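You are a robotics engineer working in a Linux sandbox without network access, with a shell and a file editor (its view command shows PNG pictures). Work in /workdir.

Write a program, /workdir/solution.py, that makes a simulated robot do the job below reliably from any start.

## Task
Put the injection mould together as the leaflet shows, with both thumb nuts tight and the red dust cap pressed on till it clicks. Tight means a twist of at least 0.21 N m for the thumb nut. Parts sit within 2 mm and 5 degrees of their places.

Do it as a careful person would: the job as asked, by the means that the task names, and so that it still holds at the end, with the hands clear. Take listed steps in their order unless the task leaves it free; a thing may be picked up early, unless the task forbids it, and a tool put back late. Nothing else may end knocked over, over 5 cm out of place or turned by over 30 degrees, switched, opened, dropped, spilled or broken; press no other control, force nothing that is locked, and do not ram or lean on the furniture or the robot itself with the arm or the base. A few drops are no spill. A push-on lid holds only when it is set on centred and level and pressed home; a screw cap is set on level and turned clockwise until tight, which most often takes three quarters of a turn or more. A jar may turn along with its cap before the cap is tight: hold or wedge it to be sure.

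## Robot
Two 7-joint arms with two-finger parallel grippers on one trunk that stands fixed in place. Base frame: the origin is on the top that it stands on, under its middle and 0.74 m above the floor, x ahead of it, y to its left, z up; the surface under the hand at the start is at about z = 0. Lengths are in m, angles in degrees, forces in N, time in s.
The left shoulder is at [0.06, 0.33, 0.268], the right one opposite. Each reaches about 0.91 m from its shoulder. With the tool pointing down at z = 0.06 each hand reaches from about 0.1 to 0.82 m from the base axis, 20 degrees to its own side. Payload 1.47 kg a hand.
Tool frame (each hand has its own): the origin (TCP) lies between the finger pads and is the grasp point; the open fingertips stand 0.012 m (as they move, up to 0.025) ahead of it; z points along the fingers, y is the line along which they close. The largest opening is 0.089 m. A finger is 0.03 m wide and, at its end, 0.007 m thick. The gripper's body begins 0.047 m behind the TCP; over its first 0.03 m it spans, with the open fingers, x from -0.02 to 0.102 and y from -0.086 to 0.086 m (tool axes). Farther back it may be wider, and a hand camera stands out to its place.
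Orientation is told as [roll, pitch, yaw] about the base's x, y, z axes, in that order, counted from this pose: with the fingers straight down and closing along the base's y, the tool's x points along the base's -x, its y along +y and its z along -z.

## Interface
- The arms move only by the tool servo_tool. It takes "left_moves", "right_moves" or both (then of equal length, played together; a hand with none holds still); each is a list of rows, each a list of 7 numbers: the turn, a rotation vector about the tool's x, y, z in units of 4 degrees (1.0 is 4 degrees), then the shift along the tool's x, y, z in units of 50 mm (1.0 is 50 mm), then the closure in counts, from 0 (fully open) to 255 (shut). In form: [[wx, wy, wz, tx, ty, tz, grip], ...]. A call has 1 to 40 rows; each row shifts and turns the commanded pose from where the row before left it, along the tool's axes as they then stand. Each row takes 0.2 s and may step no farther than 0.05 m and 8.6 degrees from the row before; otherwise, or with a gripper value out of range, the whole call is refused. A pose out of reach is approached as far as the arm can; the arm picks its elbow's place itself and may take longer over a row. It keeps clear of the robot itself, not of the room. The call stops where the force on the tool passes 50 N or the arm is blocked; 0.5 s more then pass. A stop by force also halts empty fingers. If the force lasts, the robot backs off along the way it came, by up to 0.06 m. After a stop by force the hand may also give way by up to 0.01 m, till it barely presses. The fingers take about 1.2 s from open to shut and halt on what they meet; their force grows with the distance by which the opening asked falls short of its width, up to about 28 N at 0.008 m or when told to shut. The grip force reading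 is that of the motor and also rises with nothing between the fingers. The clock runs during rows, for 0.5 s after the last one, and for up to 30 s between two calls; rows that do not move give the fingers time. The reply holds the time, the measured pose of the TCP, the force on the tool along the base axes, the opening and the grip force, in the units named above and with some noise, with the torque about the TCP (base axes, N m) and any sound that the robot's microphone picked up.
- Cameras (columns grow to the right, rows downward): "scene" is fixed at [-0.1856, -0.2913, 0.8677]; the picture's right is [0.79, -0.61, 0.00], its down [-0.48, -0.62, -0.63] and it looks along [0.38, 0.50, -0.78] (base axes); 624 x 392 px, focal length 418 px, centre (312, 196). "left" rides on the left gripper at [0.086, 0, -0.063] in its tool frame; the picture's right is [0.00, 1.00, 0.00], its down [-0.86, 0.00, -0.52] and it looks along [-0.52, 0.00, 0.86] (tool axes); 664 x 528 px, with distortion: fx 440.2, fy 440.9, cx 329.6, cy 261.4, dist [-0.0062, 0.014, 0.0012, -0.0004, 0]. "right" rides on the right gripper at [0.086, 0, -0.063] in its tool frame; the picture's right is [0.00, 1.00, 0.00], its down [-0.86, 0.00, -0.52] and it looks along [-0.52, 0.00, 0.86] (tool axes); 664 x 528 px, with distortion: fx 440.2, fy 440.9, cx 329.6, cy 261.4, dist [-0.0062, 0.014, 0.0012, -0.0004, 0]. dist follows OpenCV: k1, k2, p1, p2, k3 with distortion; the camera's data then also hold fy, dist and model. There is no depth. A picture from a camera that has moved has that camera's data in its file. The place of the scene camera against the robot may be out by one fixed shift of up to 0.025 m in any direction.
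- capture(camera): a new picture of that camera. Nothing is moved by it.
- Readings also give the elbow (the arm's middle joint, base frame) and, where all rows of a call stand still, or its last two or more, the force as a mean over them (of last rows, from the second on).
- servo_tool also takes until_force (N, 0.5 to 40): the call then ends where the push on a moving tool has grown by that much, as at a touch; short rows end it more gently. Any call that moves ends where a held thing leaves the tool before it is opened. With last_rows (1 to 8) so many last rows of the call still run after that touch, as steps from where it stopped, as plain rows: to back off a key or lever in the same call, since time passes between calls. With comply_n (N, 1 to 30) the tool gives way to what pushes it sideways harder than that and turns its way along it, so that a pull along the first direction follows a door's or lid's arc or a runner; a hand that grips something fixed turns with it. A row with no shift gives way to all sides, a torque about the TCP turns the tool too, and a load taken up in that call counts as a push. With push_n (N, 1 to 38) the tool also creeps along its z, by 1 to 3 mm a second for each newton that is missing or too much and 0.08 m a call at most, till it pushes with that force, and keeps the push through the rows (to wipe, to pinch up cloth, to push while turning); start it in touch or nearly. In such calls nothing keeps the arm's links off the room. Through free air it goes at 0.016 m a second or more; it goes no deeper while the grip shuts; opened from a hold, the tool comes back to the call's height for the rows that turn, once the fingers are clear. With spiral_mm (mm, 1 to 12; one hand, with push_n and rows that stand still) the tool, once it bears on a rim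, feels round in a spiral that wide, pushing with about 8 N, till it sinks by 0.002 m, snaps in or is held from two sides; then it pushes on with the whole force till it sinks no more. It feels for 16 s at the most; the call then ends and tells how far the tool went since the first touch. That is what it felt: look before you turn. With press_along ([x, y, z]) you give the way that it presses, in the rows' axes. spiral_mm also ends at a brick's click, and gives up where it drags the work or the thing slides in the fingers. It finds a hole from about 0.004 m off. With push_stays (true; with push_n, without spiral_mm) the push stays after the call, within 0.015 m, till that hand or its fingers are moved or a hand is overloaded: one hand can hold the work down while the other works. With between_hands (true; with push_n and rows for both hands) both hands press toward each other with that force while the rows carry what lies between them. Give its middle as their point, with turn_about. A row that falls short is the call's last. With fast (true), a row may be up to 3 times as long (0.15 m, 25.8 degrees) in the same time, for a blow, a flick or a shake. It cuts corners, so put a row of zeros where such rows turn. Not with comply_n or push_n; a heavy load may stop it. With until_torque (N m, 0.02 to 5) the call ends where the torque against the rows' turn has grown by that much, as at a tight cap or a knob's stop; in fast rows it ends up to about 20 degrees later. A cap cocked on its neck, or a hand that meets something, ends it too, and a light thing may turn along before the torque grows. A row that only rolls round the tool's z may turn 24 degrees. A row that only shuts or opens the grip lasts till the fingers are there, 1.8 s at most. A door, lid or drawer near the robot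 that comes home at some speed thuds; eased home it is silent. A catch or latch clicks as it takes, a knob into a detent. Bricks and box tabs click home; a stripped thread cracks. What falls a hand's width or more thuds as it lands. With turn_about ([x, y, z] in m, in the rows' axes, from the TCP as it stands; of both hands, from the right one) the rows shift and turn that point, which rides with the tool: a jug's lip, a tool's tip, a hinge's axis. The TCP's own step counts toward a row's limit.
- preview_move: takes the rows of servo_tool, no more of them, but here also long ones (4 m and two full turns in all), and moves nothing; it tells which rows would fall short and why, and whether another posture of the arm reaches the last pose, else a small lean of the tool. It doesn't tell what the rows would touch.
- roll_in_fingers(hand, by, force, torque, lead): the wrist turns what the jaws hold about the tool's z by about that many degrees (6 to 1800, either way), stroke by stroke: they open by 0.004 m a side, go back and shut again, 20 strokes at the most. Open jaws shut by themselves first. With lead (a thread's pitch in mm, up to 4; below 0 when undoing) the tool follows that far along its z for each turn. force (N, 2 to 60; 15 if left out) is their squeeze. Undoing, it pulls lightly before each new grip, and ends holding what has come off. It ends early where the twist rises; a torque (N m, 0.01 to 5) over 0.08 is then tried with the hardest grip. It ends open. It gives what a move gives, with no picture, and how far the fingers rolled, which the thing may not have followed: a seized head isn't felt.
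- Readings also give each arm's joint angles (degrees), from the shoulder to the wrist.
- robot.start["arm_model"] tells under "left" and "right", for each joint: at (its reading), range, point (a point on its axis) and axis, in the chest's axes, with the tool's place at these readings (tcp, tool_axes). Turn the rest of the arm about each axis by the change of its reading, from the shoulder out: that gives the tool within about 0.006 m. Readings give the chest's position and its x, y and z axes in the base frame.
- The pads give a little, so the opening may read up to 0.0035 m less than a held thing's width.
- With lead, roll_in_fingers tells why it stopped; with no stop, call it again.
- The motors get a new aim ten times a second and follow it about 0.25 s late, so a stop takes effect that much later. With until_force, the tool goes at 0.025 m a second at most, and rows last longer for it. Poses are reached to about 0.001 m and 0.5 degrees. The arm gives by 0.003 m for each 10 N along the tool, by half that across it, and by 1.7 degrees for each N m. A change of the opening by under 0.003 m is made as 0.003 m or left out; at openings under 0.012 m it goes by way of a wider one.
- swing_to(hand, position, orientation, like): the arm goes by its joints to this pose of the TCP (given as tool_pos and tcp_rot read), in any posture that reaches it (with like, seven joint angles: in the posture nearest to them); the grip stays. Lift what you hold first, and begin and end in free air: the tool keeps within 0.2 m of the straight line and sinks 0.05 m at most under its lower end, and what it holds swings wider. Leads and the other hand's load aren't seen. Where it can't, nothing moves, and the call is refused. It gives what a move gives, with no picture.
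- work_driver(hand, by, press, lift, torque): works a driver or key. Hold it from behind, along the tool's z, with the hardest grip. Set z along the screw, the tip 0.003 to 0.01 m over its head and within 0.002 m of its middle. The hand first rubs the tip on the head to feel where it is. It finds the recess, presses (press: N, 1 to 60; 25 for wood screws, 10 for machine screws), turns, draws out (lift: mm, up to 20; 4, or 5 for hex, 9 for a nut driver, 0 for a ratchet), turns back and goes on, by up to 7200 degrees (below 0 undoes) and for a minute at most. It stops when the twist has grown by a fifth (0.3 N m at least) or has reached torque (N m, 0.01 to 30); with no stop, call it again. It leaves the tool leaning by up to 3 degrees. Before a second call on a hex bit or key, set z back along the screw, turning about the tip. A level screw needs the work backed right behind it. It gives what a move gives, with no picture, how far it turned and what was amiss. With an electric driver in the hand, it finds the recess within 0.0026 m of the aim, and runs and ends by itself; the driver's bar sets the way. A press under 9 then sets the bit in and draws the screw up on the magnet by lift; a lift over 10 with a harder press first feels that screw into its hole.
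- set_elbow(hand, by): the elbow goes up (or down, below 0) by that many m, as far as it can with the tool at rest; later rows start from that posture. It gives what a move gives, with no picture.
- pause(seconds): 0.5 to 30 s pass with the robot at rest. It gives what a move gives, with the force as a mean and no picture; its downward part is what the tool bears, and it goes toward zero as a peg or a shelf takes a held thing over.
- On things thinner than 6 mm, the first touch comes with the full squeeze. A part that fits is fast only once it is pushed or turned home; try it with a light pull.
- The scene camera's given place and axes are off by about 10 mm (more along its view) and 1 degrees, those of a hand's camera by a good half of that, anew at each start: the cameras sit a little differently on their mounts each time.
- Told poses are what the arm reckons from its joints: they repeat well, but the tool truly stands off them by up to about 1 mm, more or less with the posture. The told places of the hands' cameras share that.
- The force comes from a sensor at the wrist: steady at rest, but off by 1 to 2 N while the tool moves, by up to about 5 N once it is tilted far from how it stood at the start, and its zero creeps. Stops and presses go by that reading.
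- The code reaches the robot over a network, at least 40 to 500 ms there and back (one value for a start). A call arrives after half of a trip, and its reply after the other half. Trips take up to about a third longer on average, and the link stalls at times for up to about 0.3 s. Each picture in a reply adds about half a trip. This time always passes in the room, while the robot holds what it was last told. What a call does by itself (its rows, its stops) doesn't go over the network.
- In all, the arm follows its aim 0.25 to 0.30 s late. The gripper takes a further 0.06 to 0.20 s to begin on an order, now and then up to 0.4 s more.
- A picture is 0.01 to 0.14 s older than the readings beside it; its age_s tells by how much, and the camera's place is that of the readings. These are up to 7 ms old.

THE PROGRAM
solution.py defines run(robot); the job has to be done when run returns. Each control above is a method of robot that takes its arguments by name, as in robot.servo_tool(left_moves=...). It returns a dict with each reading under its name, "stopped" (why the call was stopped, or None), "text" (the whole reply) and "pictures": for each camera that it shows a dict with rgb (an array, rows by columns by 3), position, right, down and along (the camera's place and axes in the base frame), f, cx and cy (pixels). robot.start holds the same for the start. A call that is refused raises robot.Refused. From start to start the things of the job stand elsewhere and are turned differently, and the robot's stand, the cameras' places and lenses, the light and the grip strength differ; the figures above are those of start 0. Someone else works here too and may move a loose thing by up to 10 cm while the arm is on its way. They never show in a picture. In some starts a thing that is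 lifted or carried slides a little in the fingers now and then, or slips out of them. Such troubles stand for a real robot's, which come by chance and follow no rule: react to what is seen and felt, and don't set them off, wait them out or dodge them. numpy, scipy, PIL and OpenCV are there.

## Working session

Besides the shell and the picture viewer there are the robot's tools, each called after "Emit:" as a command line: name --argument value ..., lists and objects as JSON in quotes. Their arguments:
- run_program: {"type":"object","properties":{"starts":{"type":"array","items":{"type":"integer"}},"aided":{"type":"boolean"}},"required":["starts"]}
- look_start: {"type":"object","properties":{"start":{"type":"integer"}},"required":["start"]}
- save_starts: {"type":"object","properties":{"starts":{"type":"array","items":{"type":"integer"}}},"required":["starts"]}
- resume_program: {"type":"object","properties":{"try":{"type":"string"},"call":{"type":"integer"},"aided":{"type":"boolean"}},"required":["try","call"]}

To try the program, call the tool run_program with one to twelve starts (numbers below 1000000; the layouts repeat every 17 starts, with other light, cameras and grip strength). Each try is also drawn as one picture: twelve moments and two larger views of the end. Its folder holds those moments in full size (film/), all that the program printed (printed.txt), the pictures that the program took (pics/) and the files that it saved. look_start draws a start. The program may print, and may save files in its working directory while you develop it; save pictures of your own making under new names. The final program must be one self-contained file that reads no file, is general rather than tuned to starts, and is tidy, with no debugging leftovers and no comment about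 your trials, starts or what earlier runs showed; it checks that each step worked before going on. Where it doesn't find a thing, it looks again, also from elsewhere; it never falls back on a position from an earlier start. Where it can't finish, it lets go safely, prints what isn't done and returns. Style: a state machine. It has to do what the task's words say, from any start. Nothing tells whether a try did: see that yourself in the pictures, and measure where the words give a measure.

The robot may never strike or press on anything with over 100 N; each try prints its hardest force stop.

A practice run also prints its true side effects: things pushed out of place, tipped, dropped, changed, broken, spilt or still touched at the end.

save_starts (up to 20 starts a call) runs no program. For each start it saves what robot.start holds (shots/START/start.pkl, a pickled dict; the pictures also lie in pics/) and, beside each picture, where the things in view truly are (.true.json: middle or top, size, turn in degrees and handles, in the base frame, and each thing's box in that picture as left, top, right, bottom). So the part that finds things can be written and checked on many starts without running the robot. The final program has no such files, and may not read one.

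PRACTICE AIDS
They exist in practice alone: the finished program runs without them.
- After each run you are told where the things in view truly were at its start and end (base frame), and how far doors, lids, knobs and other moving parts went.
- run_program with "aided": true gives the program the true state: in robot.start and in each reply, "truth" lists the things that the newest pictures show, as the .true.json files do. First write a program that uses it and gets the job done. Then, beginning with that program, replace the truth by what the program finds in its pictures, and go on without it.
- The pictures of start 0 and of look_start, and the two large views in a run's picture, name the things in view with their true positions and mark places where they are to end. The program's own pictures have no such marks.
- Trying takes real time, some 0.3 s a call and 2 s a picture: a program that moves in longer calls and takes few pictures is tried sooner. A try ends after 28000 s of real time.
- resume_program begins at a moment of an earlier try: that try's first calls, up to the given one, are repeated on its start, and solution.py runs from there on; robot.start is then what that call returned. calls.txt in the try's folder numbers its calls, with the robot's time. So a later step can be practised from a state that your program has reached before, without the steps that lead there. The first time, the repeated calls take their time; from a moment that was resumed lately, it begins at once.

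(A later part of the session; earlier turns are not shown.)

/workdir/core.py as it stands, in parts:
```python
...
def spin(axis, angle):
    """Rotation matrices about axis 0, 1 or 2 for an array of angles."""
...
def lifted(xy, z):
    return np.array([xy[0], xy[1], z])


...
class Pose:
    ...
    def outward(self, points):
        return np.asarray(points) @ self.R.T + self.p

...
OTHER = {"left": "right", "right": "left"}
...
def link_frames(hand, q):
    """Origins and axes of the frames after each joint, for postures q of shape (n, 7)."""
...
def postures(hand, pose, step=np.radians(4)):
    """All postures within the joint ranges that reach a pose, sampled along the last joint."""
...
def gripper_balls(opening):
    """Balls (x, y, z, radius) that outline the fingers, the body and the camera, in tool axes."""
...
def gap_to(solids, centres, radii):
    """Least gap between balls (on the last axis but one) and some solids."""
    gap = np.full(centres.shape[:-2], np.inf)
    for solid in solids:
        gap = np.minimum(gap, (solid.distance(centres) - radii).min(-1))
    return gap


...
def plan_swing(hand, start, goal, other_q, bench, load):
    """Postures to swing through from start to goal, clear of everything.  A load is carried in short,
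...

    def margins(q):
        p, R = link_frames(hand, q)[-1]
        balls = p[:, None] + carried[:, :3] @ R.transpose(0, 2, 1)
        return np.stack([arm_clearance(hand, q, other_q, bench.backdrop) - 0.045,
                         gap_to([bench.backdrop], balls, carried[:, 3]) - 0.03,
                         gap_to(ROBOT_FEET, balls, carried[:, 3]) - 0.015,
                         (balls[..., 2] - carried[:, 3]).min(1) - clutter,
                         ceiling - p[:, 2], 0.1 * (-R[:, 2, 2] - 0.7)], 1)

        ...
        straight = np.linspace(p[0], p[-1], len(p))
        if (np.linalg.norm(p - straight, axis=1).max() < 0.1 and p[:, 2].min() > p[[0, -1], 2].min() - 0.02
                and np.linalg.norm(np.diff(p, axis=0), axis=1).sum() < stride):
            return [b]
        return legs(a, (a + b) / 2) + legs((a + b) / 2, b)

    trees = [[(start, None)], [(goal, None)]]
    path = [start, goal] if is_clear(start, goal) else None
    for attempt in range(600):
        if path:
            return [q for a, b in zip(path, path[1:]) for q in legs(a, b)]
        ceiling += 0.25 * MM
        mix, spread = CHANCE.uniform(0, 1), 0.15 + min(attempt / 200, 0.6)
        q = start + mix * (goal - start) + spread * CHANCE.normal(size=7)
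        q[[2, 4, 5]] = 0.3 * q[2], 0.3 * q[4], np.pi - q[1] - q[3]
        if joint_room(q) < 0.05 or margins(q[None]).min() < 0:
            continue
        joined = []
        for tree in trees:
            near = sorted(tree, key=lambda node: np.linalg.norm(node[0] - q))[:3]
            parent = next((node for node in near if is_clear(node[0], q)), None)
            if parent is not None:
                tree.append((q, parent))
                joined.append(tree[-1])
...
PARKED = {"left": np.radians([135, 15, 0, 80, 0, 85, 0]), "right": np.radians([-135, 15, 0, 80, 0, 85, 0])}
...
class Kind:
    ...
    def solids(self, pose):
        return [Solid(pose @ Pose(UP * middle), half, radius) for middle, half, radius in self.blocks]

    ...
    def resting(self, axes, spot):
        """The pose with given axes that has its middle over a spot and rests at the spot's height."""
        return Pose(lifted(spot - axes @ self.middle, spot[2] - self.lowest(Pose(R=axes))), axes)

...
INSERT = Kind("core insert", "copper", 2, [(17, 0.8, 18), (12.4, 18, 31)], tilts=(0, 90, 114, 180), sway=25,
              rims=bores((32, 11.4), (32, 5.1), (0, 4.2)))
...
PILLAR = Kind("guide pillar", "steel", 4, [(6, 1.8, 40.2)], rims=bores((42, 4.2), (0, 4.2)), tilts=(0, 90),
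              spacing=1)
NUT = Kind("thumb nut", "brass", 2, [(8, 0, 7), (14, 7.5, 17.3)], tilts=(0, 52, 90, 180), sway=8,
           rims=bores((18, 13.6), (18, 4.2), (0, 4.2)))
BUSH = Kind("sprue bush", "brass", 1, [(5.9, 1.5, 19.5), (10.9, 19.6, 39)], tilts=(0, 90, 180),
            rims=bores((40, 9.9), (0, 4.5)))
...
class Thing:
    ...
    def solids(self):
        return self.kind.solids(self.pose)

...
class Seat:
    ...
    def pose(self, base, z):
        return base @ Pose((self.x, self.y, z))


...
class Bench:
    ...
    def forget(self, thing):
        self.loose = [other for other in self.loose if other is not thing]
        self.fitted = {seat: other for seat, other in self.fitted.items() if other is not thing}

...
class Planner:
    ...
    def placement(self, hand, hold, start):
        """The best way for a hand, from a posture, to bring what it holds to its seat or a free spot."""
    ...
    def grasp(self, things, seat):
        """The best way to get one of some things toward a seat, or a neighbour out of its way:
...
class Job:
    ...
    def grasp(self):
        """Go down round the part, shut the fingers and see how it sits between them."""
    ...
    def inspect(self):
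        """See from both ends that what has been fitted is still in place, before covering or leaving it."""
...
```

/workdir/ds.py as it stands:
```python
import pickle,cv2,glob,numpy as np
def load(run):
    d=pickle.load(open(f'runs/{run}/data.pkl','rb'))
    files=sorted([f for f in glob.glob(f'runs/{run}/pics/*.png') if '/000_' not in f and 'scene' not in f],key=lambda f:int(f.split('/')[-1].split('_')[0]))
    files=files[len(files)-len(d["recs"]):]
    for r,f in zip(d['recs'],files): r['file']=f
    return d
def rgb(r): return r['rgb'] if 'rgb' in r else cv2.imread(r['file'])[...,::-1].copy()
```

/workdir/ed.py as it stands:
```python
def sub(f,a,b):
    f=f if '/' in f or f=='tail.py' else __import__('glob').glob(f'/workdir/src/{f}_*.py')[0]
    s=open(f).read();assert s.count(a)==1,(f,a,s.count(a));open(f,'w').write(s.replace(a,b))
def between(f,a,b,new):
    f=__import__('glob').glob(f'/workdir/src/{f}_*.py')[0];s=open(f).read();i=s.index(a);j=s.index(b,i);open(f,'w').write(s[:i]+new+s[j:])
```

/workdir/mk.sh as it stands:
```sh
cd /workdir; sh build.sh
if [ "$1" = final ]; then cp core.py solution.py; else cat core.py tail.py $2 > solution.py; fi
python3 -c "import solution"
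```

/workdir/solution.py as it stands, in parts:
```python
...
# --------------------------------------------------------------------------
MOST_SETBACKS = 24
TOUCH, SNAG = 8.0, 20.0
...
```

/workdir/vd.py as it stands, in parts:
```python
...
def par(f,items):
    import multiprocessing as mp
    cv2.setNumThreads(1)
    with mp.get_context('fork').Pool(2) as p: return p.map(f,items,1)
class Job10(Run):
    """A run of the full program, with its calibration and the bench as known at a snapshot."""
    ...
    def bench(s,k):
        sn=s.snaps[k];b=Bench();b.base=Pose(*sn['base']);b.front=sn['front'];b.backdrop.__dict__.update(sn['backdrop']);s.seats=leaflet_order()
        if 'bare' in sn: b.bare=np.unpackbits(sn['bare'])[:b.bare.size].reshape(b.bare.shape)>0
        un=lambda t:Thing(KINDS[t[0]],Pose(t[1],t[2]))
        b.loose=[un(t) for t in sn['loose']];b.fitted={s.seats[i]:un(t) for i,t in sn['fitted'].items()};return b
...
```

View /workdir/tmp/setb.png

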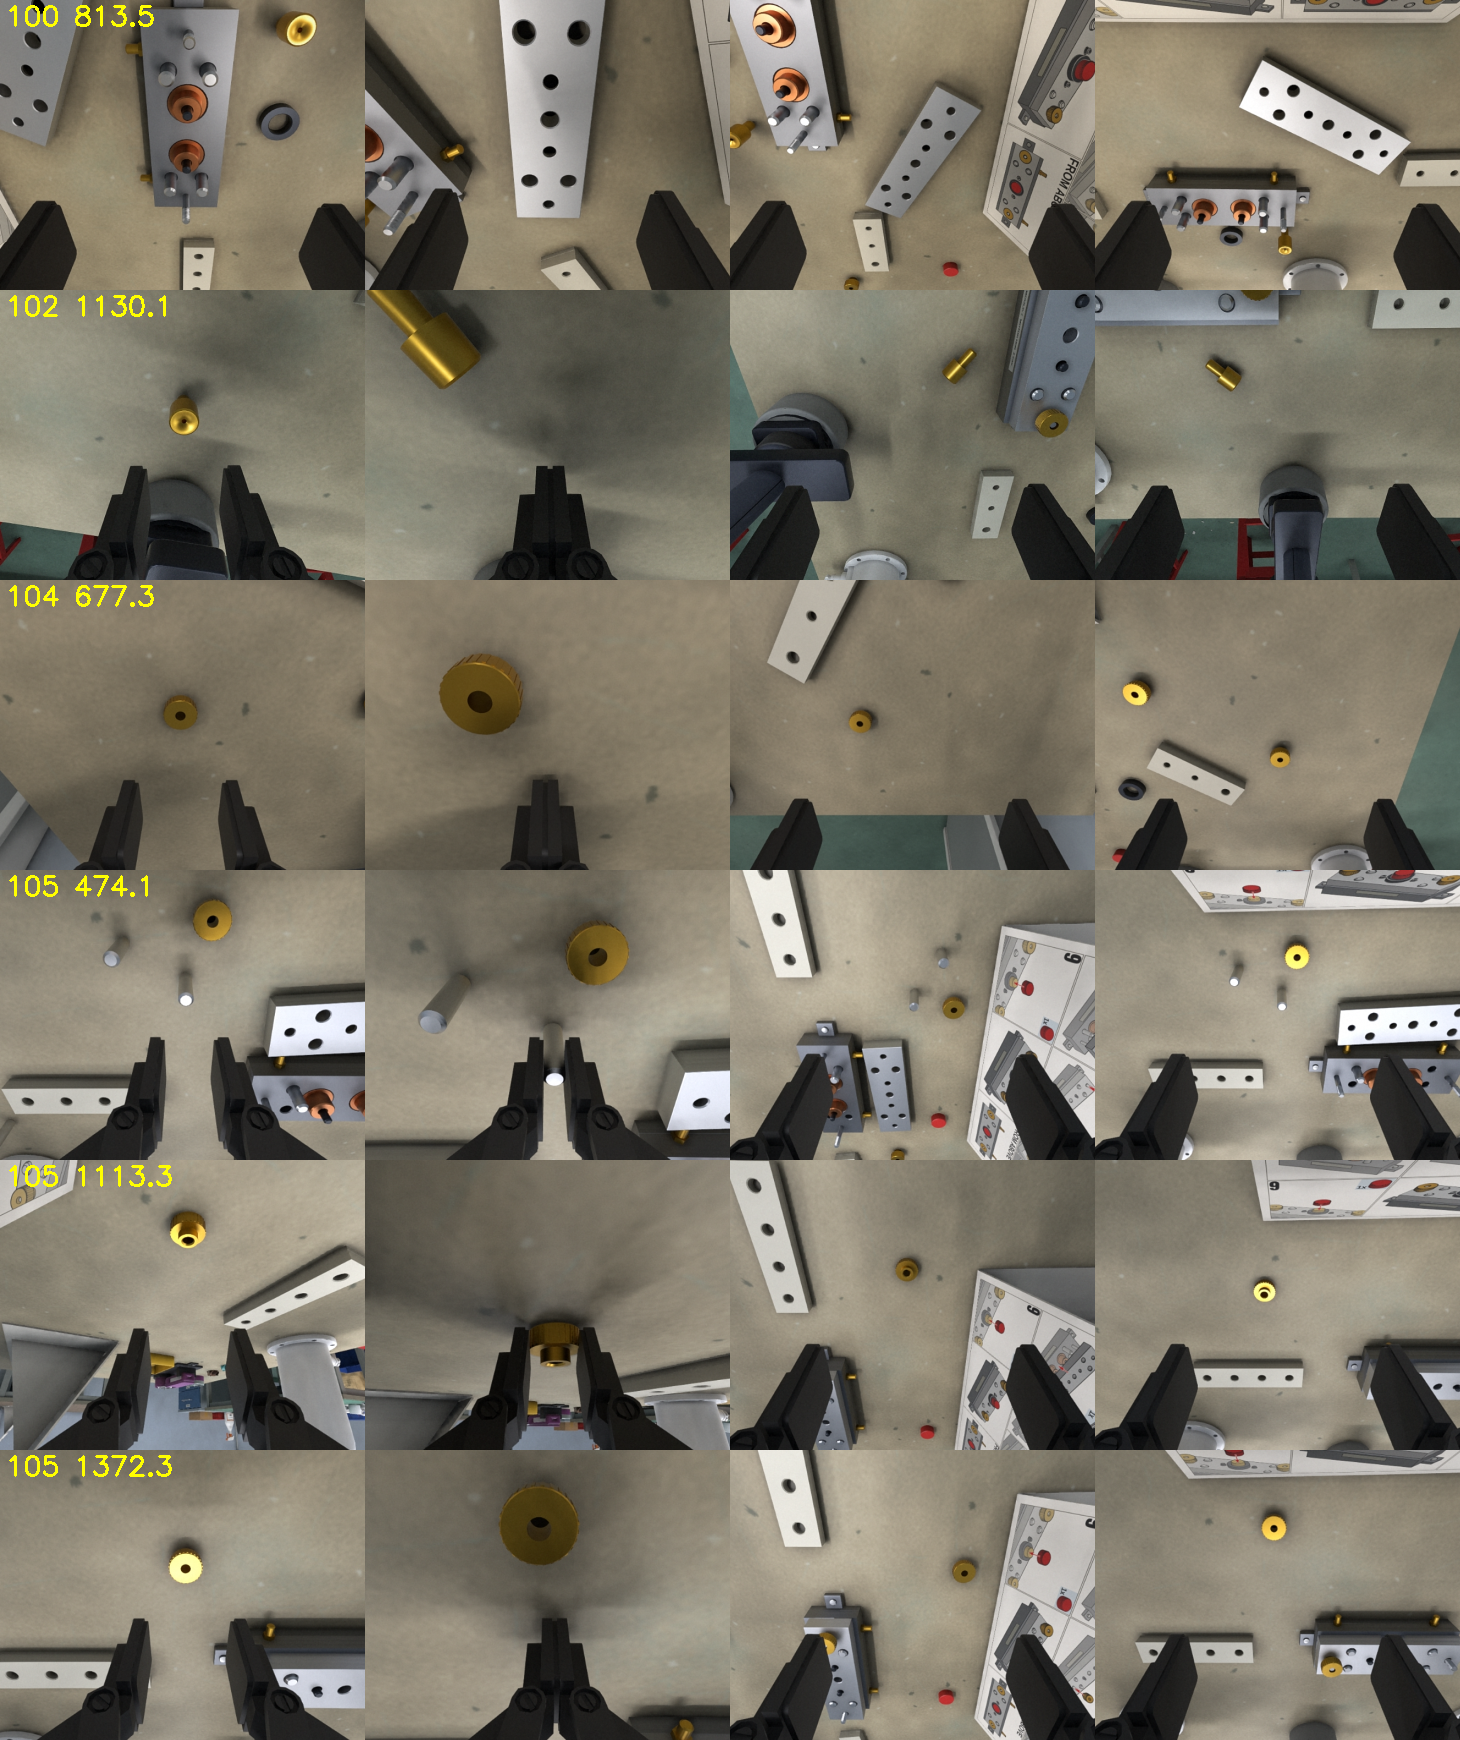

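```bash
cd /workdir && awk 'NR>=520 && NR<=745{printf "%s:%s:%s ", $1,$2,substr($4,1,3)} END{print ""}' runs/033_start105/calls.txt | fold -w 220; cat vd.py; grep -c "no clear way" runs/015_*/log.txt runs/021_*/log.txt | grep -v ":0"
```

```text
520:969.3:swi 521:970.4:pau 522:971.8:ser 523:972.9:pau 524:974.2:swi 525:975.8:ser 526:976.9:pau 527:977.0:cap 528:979.4:swi 529:980.5:pau 530:980.5:cap 531:983.1:swi 532:984.2:pau 533:984.2:cap 534:990.1:swi 535:991.2:
pau 536:991.2:cap 537:1004.0:swi 538:1006.4:swi 539:1008.1:swi 540:1009.9:swi 541:1011.5:swi 542:1012.7:swi 543:1014.2:swi 544:1015.7:swi 545:1017.8:swi 546:1020.3:swi 547:1021.5:swi 548:1022.8:swi 549:1024.9:swi 550:102
6.6:swi 551:1026.7:pre 552:1028.3:ser 553:1029.4:pau 554:1029.5:cap 555:1034.4:ser 556:1035.8:ser 557:1036.8:pau 558:1036.9:cap 559:1042.0:ser 560:1043.3:pau 561:1045.0:pau 562:1046.6:pau 563:1048.3:pau 564:1049.9:swi 56
5:1051.0:swi 566:1052.0:swi 567:1053.2:swi 568:1054.2:swi 569:1055.3:swi 570:1056.2:swi 571:1057.2:swi 572:1058.1:swi 573:1059.0:swi 574:1060.2:swi 575:1061.4:swi 576:1062.5:swi 577:1063.7:swi 578:1064.8:swi 579:1066.2:s
wi 580:1067.3:pau 581:1068.9:ser 582:1070.0:pau 583:1071.1:ser 584:1072.8:swi 585:1074.4:ser 586:1075.5:pau 587:1075.6:cap 588:1078.2:swi 589:1079.3:pau 590:1079.4:cap 591:1081.9:swi 592:1083.0:pau 593:1083.1:cap 594:108
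5.7:swi 595:1086.8:pau 596:1086.9:cap 597:1102.9:swi 598:1103.0:pre 599:1104.6:ser 600:1105.7:pau 601:1105.8:cap 602:1110.7:ser 603:1112.1:ser 604:1113.2:pau 605:1113.3:cap 606:1114.6:ser 607:1115.7:pau 608:1117.1:ser 60
9:1118.2:pau 610:1122.4:ser 611:1125.7:swi 612:1127.3:ser 613:1128.4:pau 614:1128.5:cap 615:1131.0:swi 616:1132.1:pau 617:1132.2:cap 618:1134.8:swi 619:1135.9:pau 620:1136.0:cap 621:1138.7:swi 622:1139.8:pau 623:1139.9:c
ap 624:1152.5:swi 625:1154.8:swi 626:1156.6:swi 627:1158.5:swi 628:1160.2:swi 629:1162.6:swi 630:1164.4:swi 631:1166.5:swi 632:1168.1:swi 633:1170.0:swi 634:1172.3:swi 635:1174.9:swi 636:1176.2:swi 637:1176.3:pre 638:117
8.7:ser 639:1179.8:pau 640:1179.9:cap 641:1184.8:ser 642:1186.0:ser 643:1187.1:pau 644:1187.2:cap 645:1192.3:ser 646:1194.9:swi 647:1197.2:swi 648:1198.7:swi 649:1199.9:swi 650:1201.0:swi 651:1202.5:swi 652:1202.6:pre 65
3:1206.9:ser 654:1208.0:pau 655:1208.1:cap 656:1210.8:ser 657:1212.0:ser 658:1213.1:pau 659:1217.8:ser 660:1220.1:swi 661:1222.7:swi 662:1224.3:ser 663:1225.3:pau 664:1225.4:cap 665:1227.9:swi 666:1229.0:pau 667:1229.1:c
ap 668:1231.7:swi 669:1232.8:pau 670:1232.9:cap 671:1238.9:swi 672:1240.0:pau 673:1240.1:cap 674:1254.3:swi 675:1255.9:swi 676:1259.2:swi 677:1261.2:swi 678:1262.3:swi 679:1264.0:swi 680:1265.5:swi 681:1267.9:swi 682:126
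9.3:swi 683:1270.4:swi 684:1271.7:swi 685:1274.2:swi 686:1276.4:swi 687:1278.2:swi 688:1279.6:swi 689:1281.3:swi 690:1281.4:pre 691:1283.0:ser 692:1284.1:pau 693:1284.2:cap 694:1289.1:ser 695:1290.5:ser 696:1291.6:pau 69
7:1291.7:cap 698:1296.8:ser 699:1298.4:pau 700:1300.2:pau 701:1301.4:swi 702:1302.5:swi 703:1303.6:swi 704:1304.6:swi 705:1306.0:swi 706:1307.1:swi 707:1308.0:swi 708:1308.9:swi 709:1310.5:swi 710:1311.4:swi 711:1312.3:s
wi 712:1313.3:swi 713:1315.5:swi 714:1317.8:swi 715:1317.9:pre 716:1322.2:ser 717:1323.2:pau 718:1323.3:cap 719:1325.5:ser 720:1327.0:ser 721:1328.0:pau 722:1332.6:ser 723:1334.7:swi 724:1336.3:ser 725:1337.3:pau 726:133
7.5:cap 727:1340.1:swi 728:1341.2:pau 729:1341.3:cap 730:1343.7:swi 731:1344.8:pau 732:1345.1:cap 733:1347.8:swi 734:1348.9:pau 735:1349.0:cap 736:1362.1:swi 737:1362.2:pre 738:1363.8:ser 739:1364.9:pau 740:1365.0:cap 74
1:1369.7:ser 742:1371.1:ser 743:1372.2:pau 744:1372.3:cap 745:1374.0:ser 
from core import *
from ds import load,rgb
import os,pickle,time,sys
np.set_printoptions(suppress=True,precision=2,linewidth=190)
RUNS=['007_start1','007_start2','009_start4','009_start5']+[f'009_start{i}' for i in range(7,17)]
KINDS={k.name:k for k in(*SLABS,*ROUND_PARTS)}
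class FakeArm:
    def __init__(s,h): s.hand=h;s.mount=CAMERA_MOUNT
class Run:
    def __init__(s,name,cal=True):
        s.name=name;d=load(name);s.recs=d['recs'];s.base=d['base'];s.arms={h:FakeArm(h) for h in('left','right')}
        for h,a in s.arms.items():
            f=f'tmp/cal_{name}_{h}.pkl'
            if cal and os.path.exists(f): s.arms[h].__dict__.update(pickle.load(open(f,'rb')))
    def view(s,i):
        r=s.recs[i];a=s.arms[r['hand']];a.pose=Pose(r['p'],r['R']);a.opening=r['opening']
        v=View(a,dict(r,rgb=rgb(r)));v.rec=r;v.i=i;return v
    def idx(s,tag,hand=None): return [i for i,r in enumerate(s.recs) if r['tag'].startswith(tag) and hand in(None,r['hand'])]
    def views(s,tag,hand=None): return [s.view(i) for i in s.idx(tag,hand)]
def tpose(t): return Pose(lifted(t['centre'],t['foot_top_z'][0]),spin(2,np.radians(t['yaw']+90)))
def target(v):
    name=v.rec['tag'].split(' ',1)[1];ts=[t for t in v.rec['truth'] if t['name']==name]
    if not ts: return name,None,None
    t=min(ts,key=lambda t:np.hypot(*(np.array(t['centre'])-v.tool.p)[:2]))
    return name,t,tpose(t)
def draw(v,items,crop=None,sc=2,others=()):
    im=cv2.resize(v.rgb[...,::-1],None,fx=sc,fy=sc,interpolation=cv2.INTER_CUBIC);allp=[]
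    for sh,pose in items:
        P,T=sh.outline(pose,v.camera.p,others);P=pose.outward(P);px=v.project(P);ok=v.sees(P,px);allp.append(px)
        for p,o in zip(px,ok): cv2.circle(im,tuple(int(c) for c in np.clip((p+.5)*sc-.5,-1e4,1e4)*8),6,(0,255,0) if o else (0,0,255),-1,cv2.LINE_AA,3)
    if crop:
        c=(allp[0].mean(0)+.5)*sc;im=cv2.getRectSubPix(im,(crop,crop),(float(int(c[0]))+.5,float(int(c[1]))+.5))
    return im[::-1,::-1].copy()
def tile(ims,cols,out='tmp/m.png'):
    ims=list(ims)
    while len(ims)%cols: ims.append(ims[0]*0)
    cv2.imwrite(out,np.vstack([np.hstack(ims[i:i+cols]) for i in range(0,len(ims),cols)]))
def par(f,items):
    import multiprocessing as mp
    cv2.setNumThreads(1)
    with mp.get_context('fork').Pool(2) as p: return p.map(f,items,1)
class Job10(Run):
    """A run of the full program, with its calibration and the bench as known at a snapshot."""
    def __init__(s,name):
        super().__init__(name,False);s.snaps=pickle.load(open(f'runs/{name}/data.pkl','rb'))['snaps']
        for h,a in s.snaps[-1]['arms'].items():
            s.arms[h].mount=Pose(*a['mount']);s.arms[h].bench_tone=a['bench_tone'];s.arms[h].base=a['base'] and Pose(*a['base'])
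    def bench(s,k):
        sn=s.snaps[k];b=Bench();b.base=Pose(*sn['base']);b.front=sn['front'];b.backdrop.__dict__.update(sn['backdrop']);s.seats=leaflet_order()
        if 'bare' in sn: b.bare=np.unpackbits(sn['bare'])[:b.bare.size].reshape(b.bare.shape)>0
        un=lambda t:Thing(KINDS[t[0]],Pose(t[1],t[2]))
        b.loose=[un(t) for t in sn['loose']];b.fitted={s.seats[i]:un(t) for i,t in sn['fitted'].items()};return b
    def snap_at(s,rec): return max(k for k,sn in enumerate(s.snaps) if sn['rec']<=rec)
R10=[f'010_start{i}' for i in (0,1,4,7,8,9,10,11,13,14,15,16)]
R11=[f'011_start{i}' for i in (2,3,5,6,12,1,9,15)]
def crop(v,c,n=70,sc=3,txt=None):
    p=v.project(np.array(c));im=cv2.getRectSubPix(v.rgb,(n,n),(float(p[0]),float(p[1])))[::-1,::-1,::-1]
    im=cv2.resize(im,None,fx=sc,fy=sc,interpolation=cv2.INTER_CUBIC);cv2.putText(im,txt or str(v.i),(3,12),0,0.4,(0,255,255));return im
def drops(name):
    r=Job10(name)
    for i,rec in enumerate(r.recs):
        if 'dropped' in rec:
            b=r.bench(r.snap_at(i));b.loose=[Thing(KINDS[t[0]],Pose(t[1],t[2])) for t in rec['loose']]
            ids=range(i,i+rec['n']);t=rec['dropped']
            late=[u for j in ids for u in r.recs[j]['truth'] if u['name']==t['name'] and np.linalg.norm(np.subtract(u['centre'],t['centre']))<0.03 and all(np.linalg.norm(u['centre']-o.middle)>0.008 for o in b.loose)]
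            yield r,b,late[-1],[j for j in ids if r.recs[j]['tag'].startswith('drop')],[j for j in ids if r.recs[j]['tag'].startswith('hover')],np.linalg.norm(np.subtract(late[-1]['centre'],t['centre']))
runs/021_start45/log.txt:1
```

```bash
cd /workdir && cat > t56.py <<'P'
from vd import *
import core
def cases(n):
    rng=np.random.default_rng(n);r=Job10(f'021_start{36+n%12}')
    k=[i for i,s in enumerate(r.snaps) if s['state']=='CHOOSE' and len(s['fitted'])==9][0];out=[]
    for _ in range(8):
        b=r.bench(k);seat=r.seats[9];kind=NUT;tilt=rng.choice(NUT.tilts[1:])
        if rng.random()<0.4: kind=[PILLAR,BUSH,INSERT][rng.integers(3)];tilt=np.pi/2;seat=next(s for s in r.seats if s.kind is kind)
        spot=lifted(b.base.p[:2]+rng.normal(size=2)*(0.1,0.18),0)
        t=Thing(kind,kind.resting(spin(2,rng.uniform(0,6.3))@spin(1,tilt),spot))
        if gap_to(b.solids()+[b.backdrop],t.pose.outward(kind.hull),0.0)<0.01 or spot[0]<0.08: continue
        b.loose.append(t);P=Planner(b);plan=P.grasp([t],seat)
        if not plan: continue
        re,t,h=plan;b.forget(t)
        over=b.over(re.tool,np.concatenate([gripper_balls(h.width),h.balls]));q=postures(re.hand,over,np.radians(1))
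        if not len(q): continue
        q=q[np.linalg.norm(q-re.posture,axis=1).argmin()];pl=P.placement(re.hand,h,q)
        if pl: out.append((re.hand,q,pl.posture,b,h.balls,np.degrees(np.arctan2(-re.tool.R[2,0],-re.tool.R[2,2])),np.degrees(h.lean)))
    return out
def test(c):
    hand,q,g,b,load,l0,l1=c;t0=time.process_time();p=plan_swing(hand,q,g,PARKED[OTHER[hand]],b,load)
    return (len(p) if p else 0),time.process_time()-t0,l0,l1
if __name__=='__main__':
    if not os.path.exists('tmp/c56.pkl'): pickle.dump(sum(par(cases,range(24)),[]),open('tmp/c56.pkl','wb'))
    C=pickle.load(open('tmp/c56.pkl','rb'));R=np.array(par(test,C))
    print(len(R),'fail',(R[:,0]==0).sum(),'legs',R[R[:,0]>0,0].mean(),'cpu',R[:,1].mean(),R[:,1].max());print([(i,int(R[i,2]),int(R[i,3])) for i in np.where(R[:,0]==0)[0]])
P
time python3 t56.py
```

```text
110 fail 4 legs 13.179245283018869 cpu 0.1636051500454545 0.6014510699999995
[(np.int64(30), 32, -50), (np.int64(73), -12, -55), (np.int64(99), 26, -64), (np.int64(100), 0, -44)]
real	0m57.771s
user	1m50.912s
sys	0m0.332s
```

```bash
cd /workdir && cat > t57.py <<'P'
from t56 import *
import inspect
C=pickle.load(open('tmp/c56.pkl','rb'));src=inspect.getsource(core.plan_swing)
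V={'same':[], 'more':[('range(600)','range(2000)')],
 'wrist':[("        q[[2, 4, 5]] = 0.3 * q[2], 0.3 * q[4], np.pi - q[1] - q[3]\n","        if attempt % 3:\n            q[[2, 4, 5]] = 0.3 * q[2], 0.3 * q[4], np.pi - q[1] - q[3]\n")],
 'lean':[("0.1 * (-R[:, 2, 2] - 0.7)","0.1 * (-R[:, 2, 2] - upright)"),("    def margins","    upright = min(0.7, -link_frames(hand, ends)[-1][1][:, 2, 2].max() - 0.05)\n    def margins")]}
V['lean+wrist']=V['lean']+V['wrist'];V['lean+more']=V['lean']+V['more']
for name,subs in V.items():
    s=src
    for a,b in subs: assert a in s; s=s.replace(a,b)
    exec(s,core.__dict__);import t56;t56.plan_swing=core.plan_swing
    R=np.array(par(test,C*3));print(name,len(R),'fail',(R[:,0]==0).sum(),'legs %.1f'%R[R[:,0]>0,0].mean(),'cpu %.2f %.2f'%(R[:,1].mean(),R[:,1].max()),sorted({int(i)%len(C) for i in np.where(R[:,0]==0)[0]}))
P
time python3 t57.py
```

```text
same 330 fail 15 legs 12.9 cpu 0.15 0.61 [30, 62, 73, 78, 80, 99, 100]
more 330 fail 1 legs 13.5 cpu 0.17 2.78 [99]
wrist 330 fail 9 legs 12.1 cpu 0.13 0.66 [19, 30, 73, 80, 99, 100]
lean 330 fail 10 legs 12.5 cpu 0.15 0.62 [30, 73, 99, 100]
lean+wrist 330 fail 4 legs 11.4 cpu 0.10 0.72 [30, 99, 100]
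lean+more 330 fail 1 legs 12.9 cpu 0.18 3.14 [99]
real	2m36.599s
user	4m55.234s
sys	0m1.176s
```

```bash
cd /workdir && python3 - <<'P'
from ed import *
sub('b','range(600)','range(1600)')
sub('i','MOST_SETBACKS = 24','MOST_SETBACKS = 32')
P
sh mk.sh final; diff old/final_033.py solution.py; ls tmp | grep -i leaf; python3 - <<'P'
import glob,json,numpy as np,cv2
best=[]
for f in glob.glob('/workdir/runs/033_start10[0-9]/pics/*.json'):
    d=json.load(open(f));a=np.array(d['along']);p=np.array(d['position'])
    if 'scene' in f: continue
    im=None
    if a[0]>0.45 and p[2]>0.2:
        im=cv2.imread(f[:-4]+'png');g=im.astype(int);m=((g.min(2)>150)).mean();best.append((m,f))
best.sort(reverse=True);print(best[:5])
ims=[cv2.imread(f[:-4]+'png')[::-1,::-1] for _,f in best[:2]]
cv2.imwrite('/workdir/tmp/m.png',np.hstack(ims))
P
```

```text
366c366
<     for attempt in range(600):
---
>     for attempt in range(1600):
1316c1316
< MOST_SETBACKS = 24
---
> MOST_SETBACKS = 32
[(np.float64(0.27589619843008395), '/workdir/runs/033_start105/pics/652_left.json'), (np.float64(0.2634572380430814), '/workdir/runs/033_start102/pics/000_right.json'), (np.float64(0.25768129335523915), '/workdir/runs/033_start105/pics/795_left.json'), (np.float64(0.22668229737130338), '/workdir/runs/033_start105/pics/000_right.json'), (np.float64(0.22308552391383718), '/workdir/runs/033_start101/pics/000_right.json')]
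```

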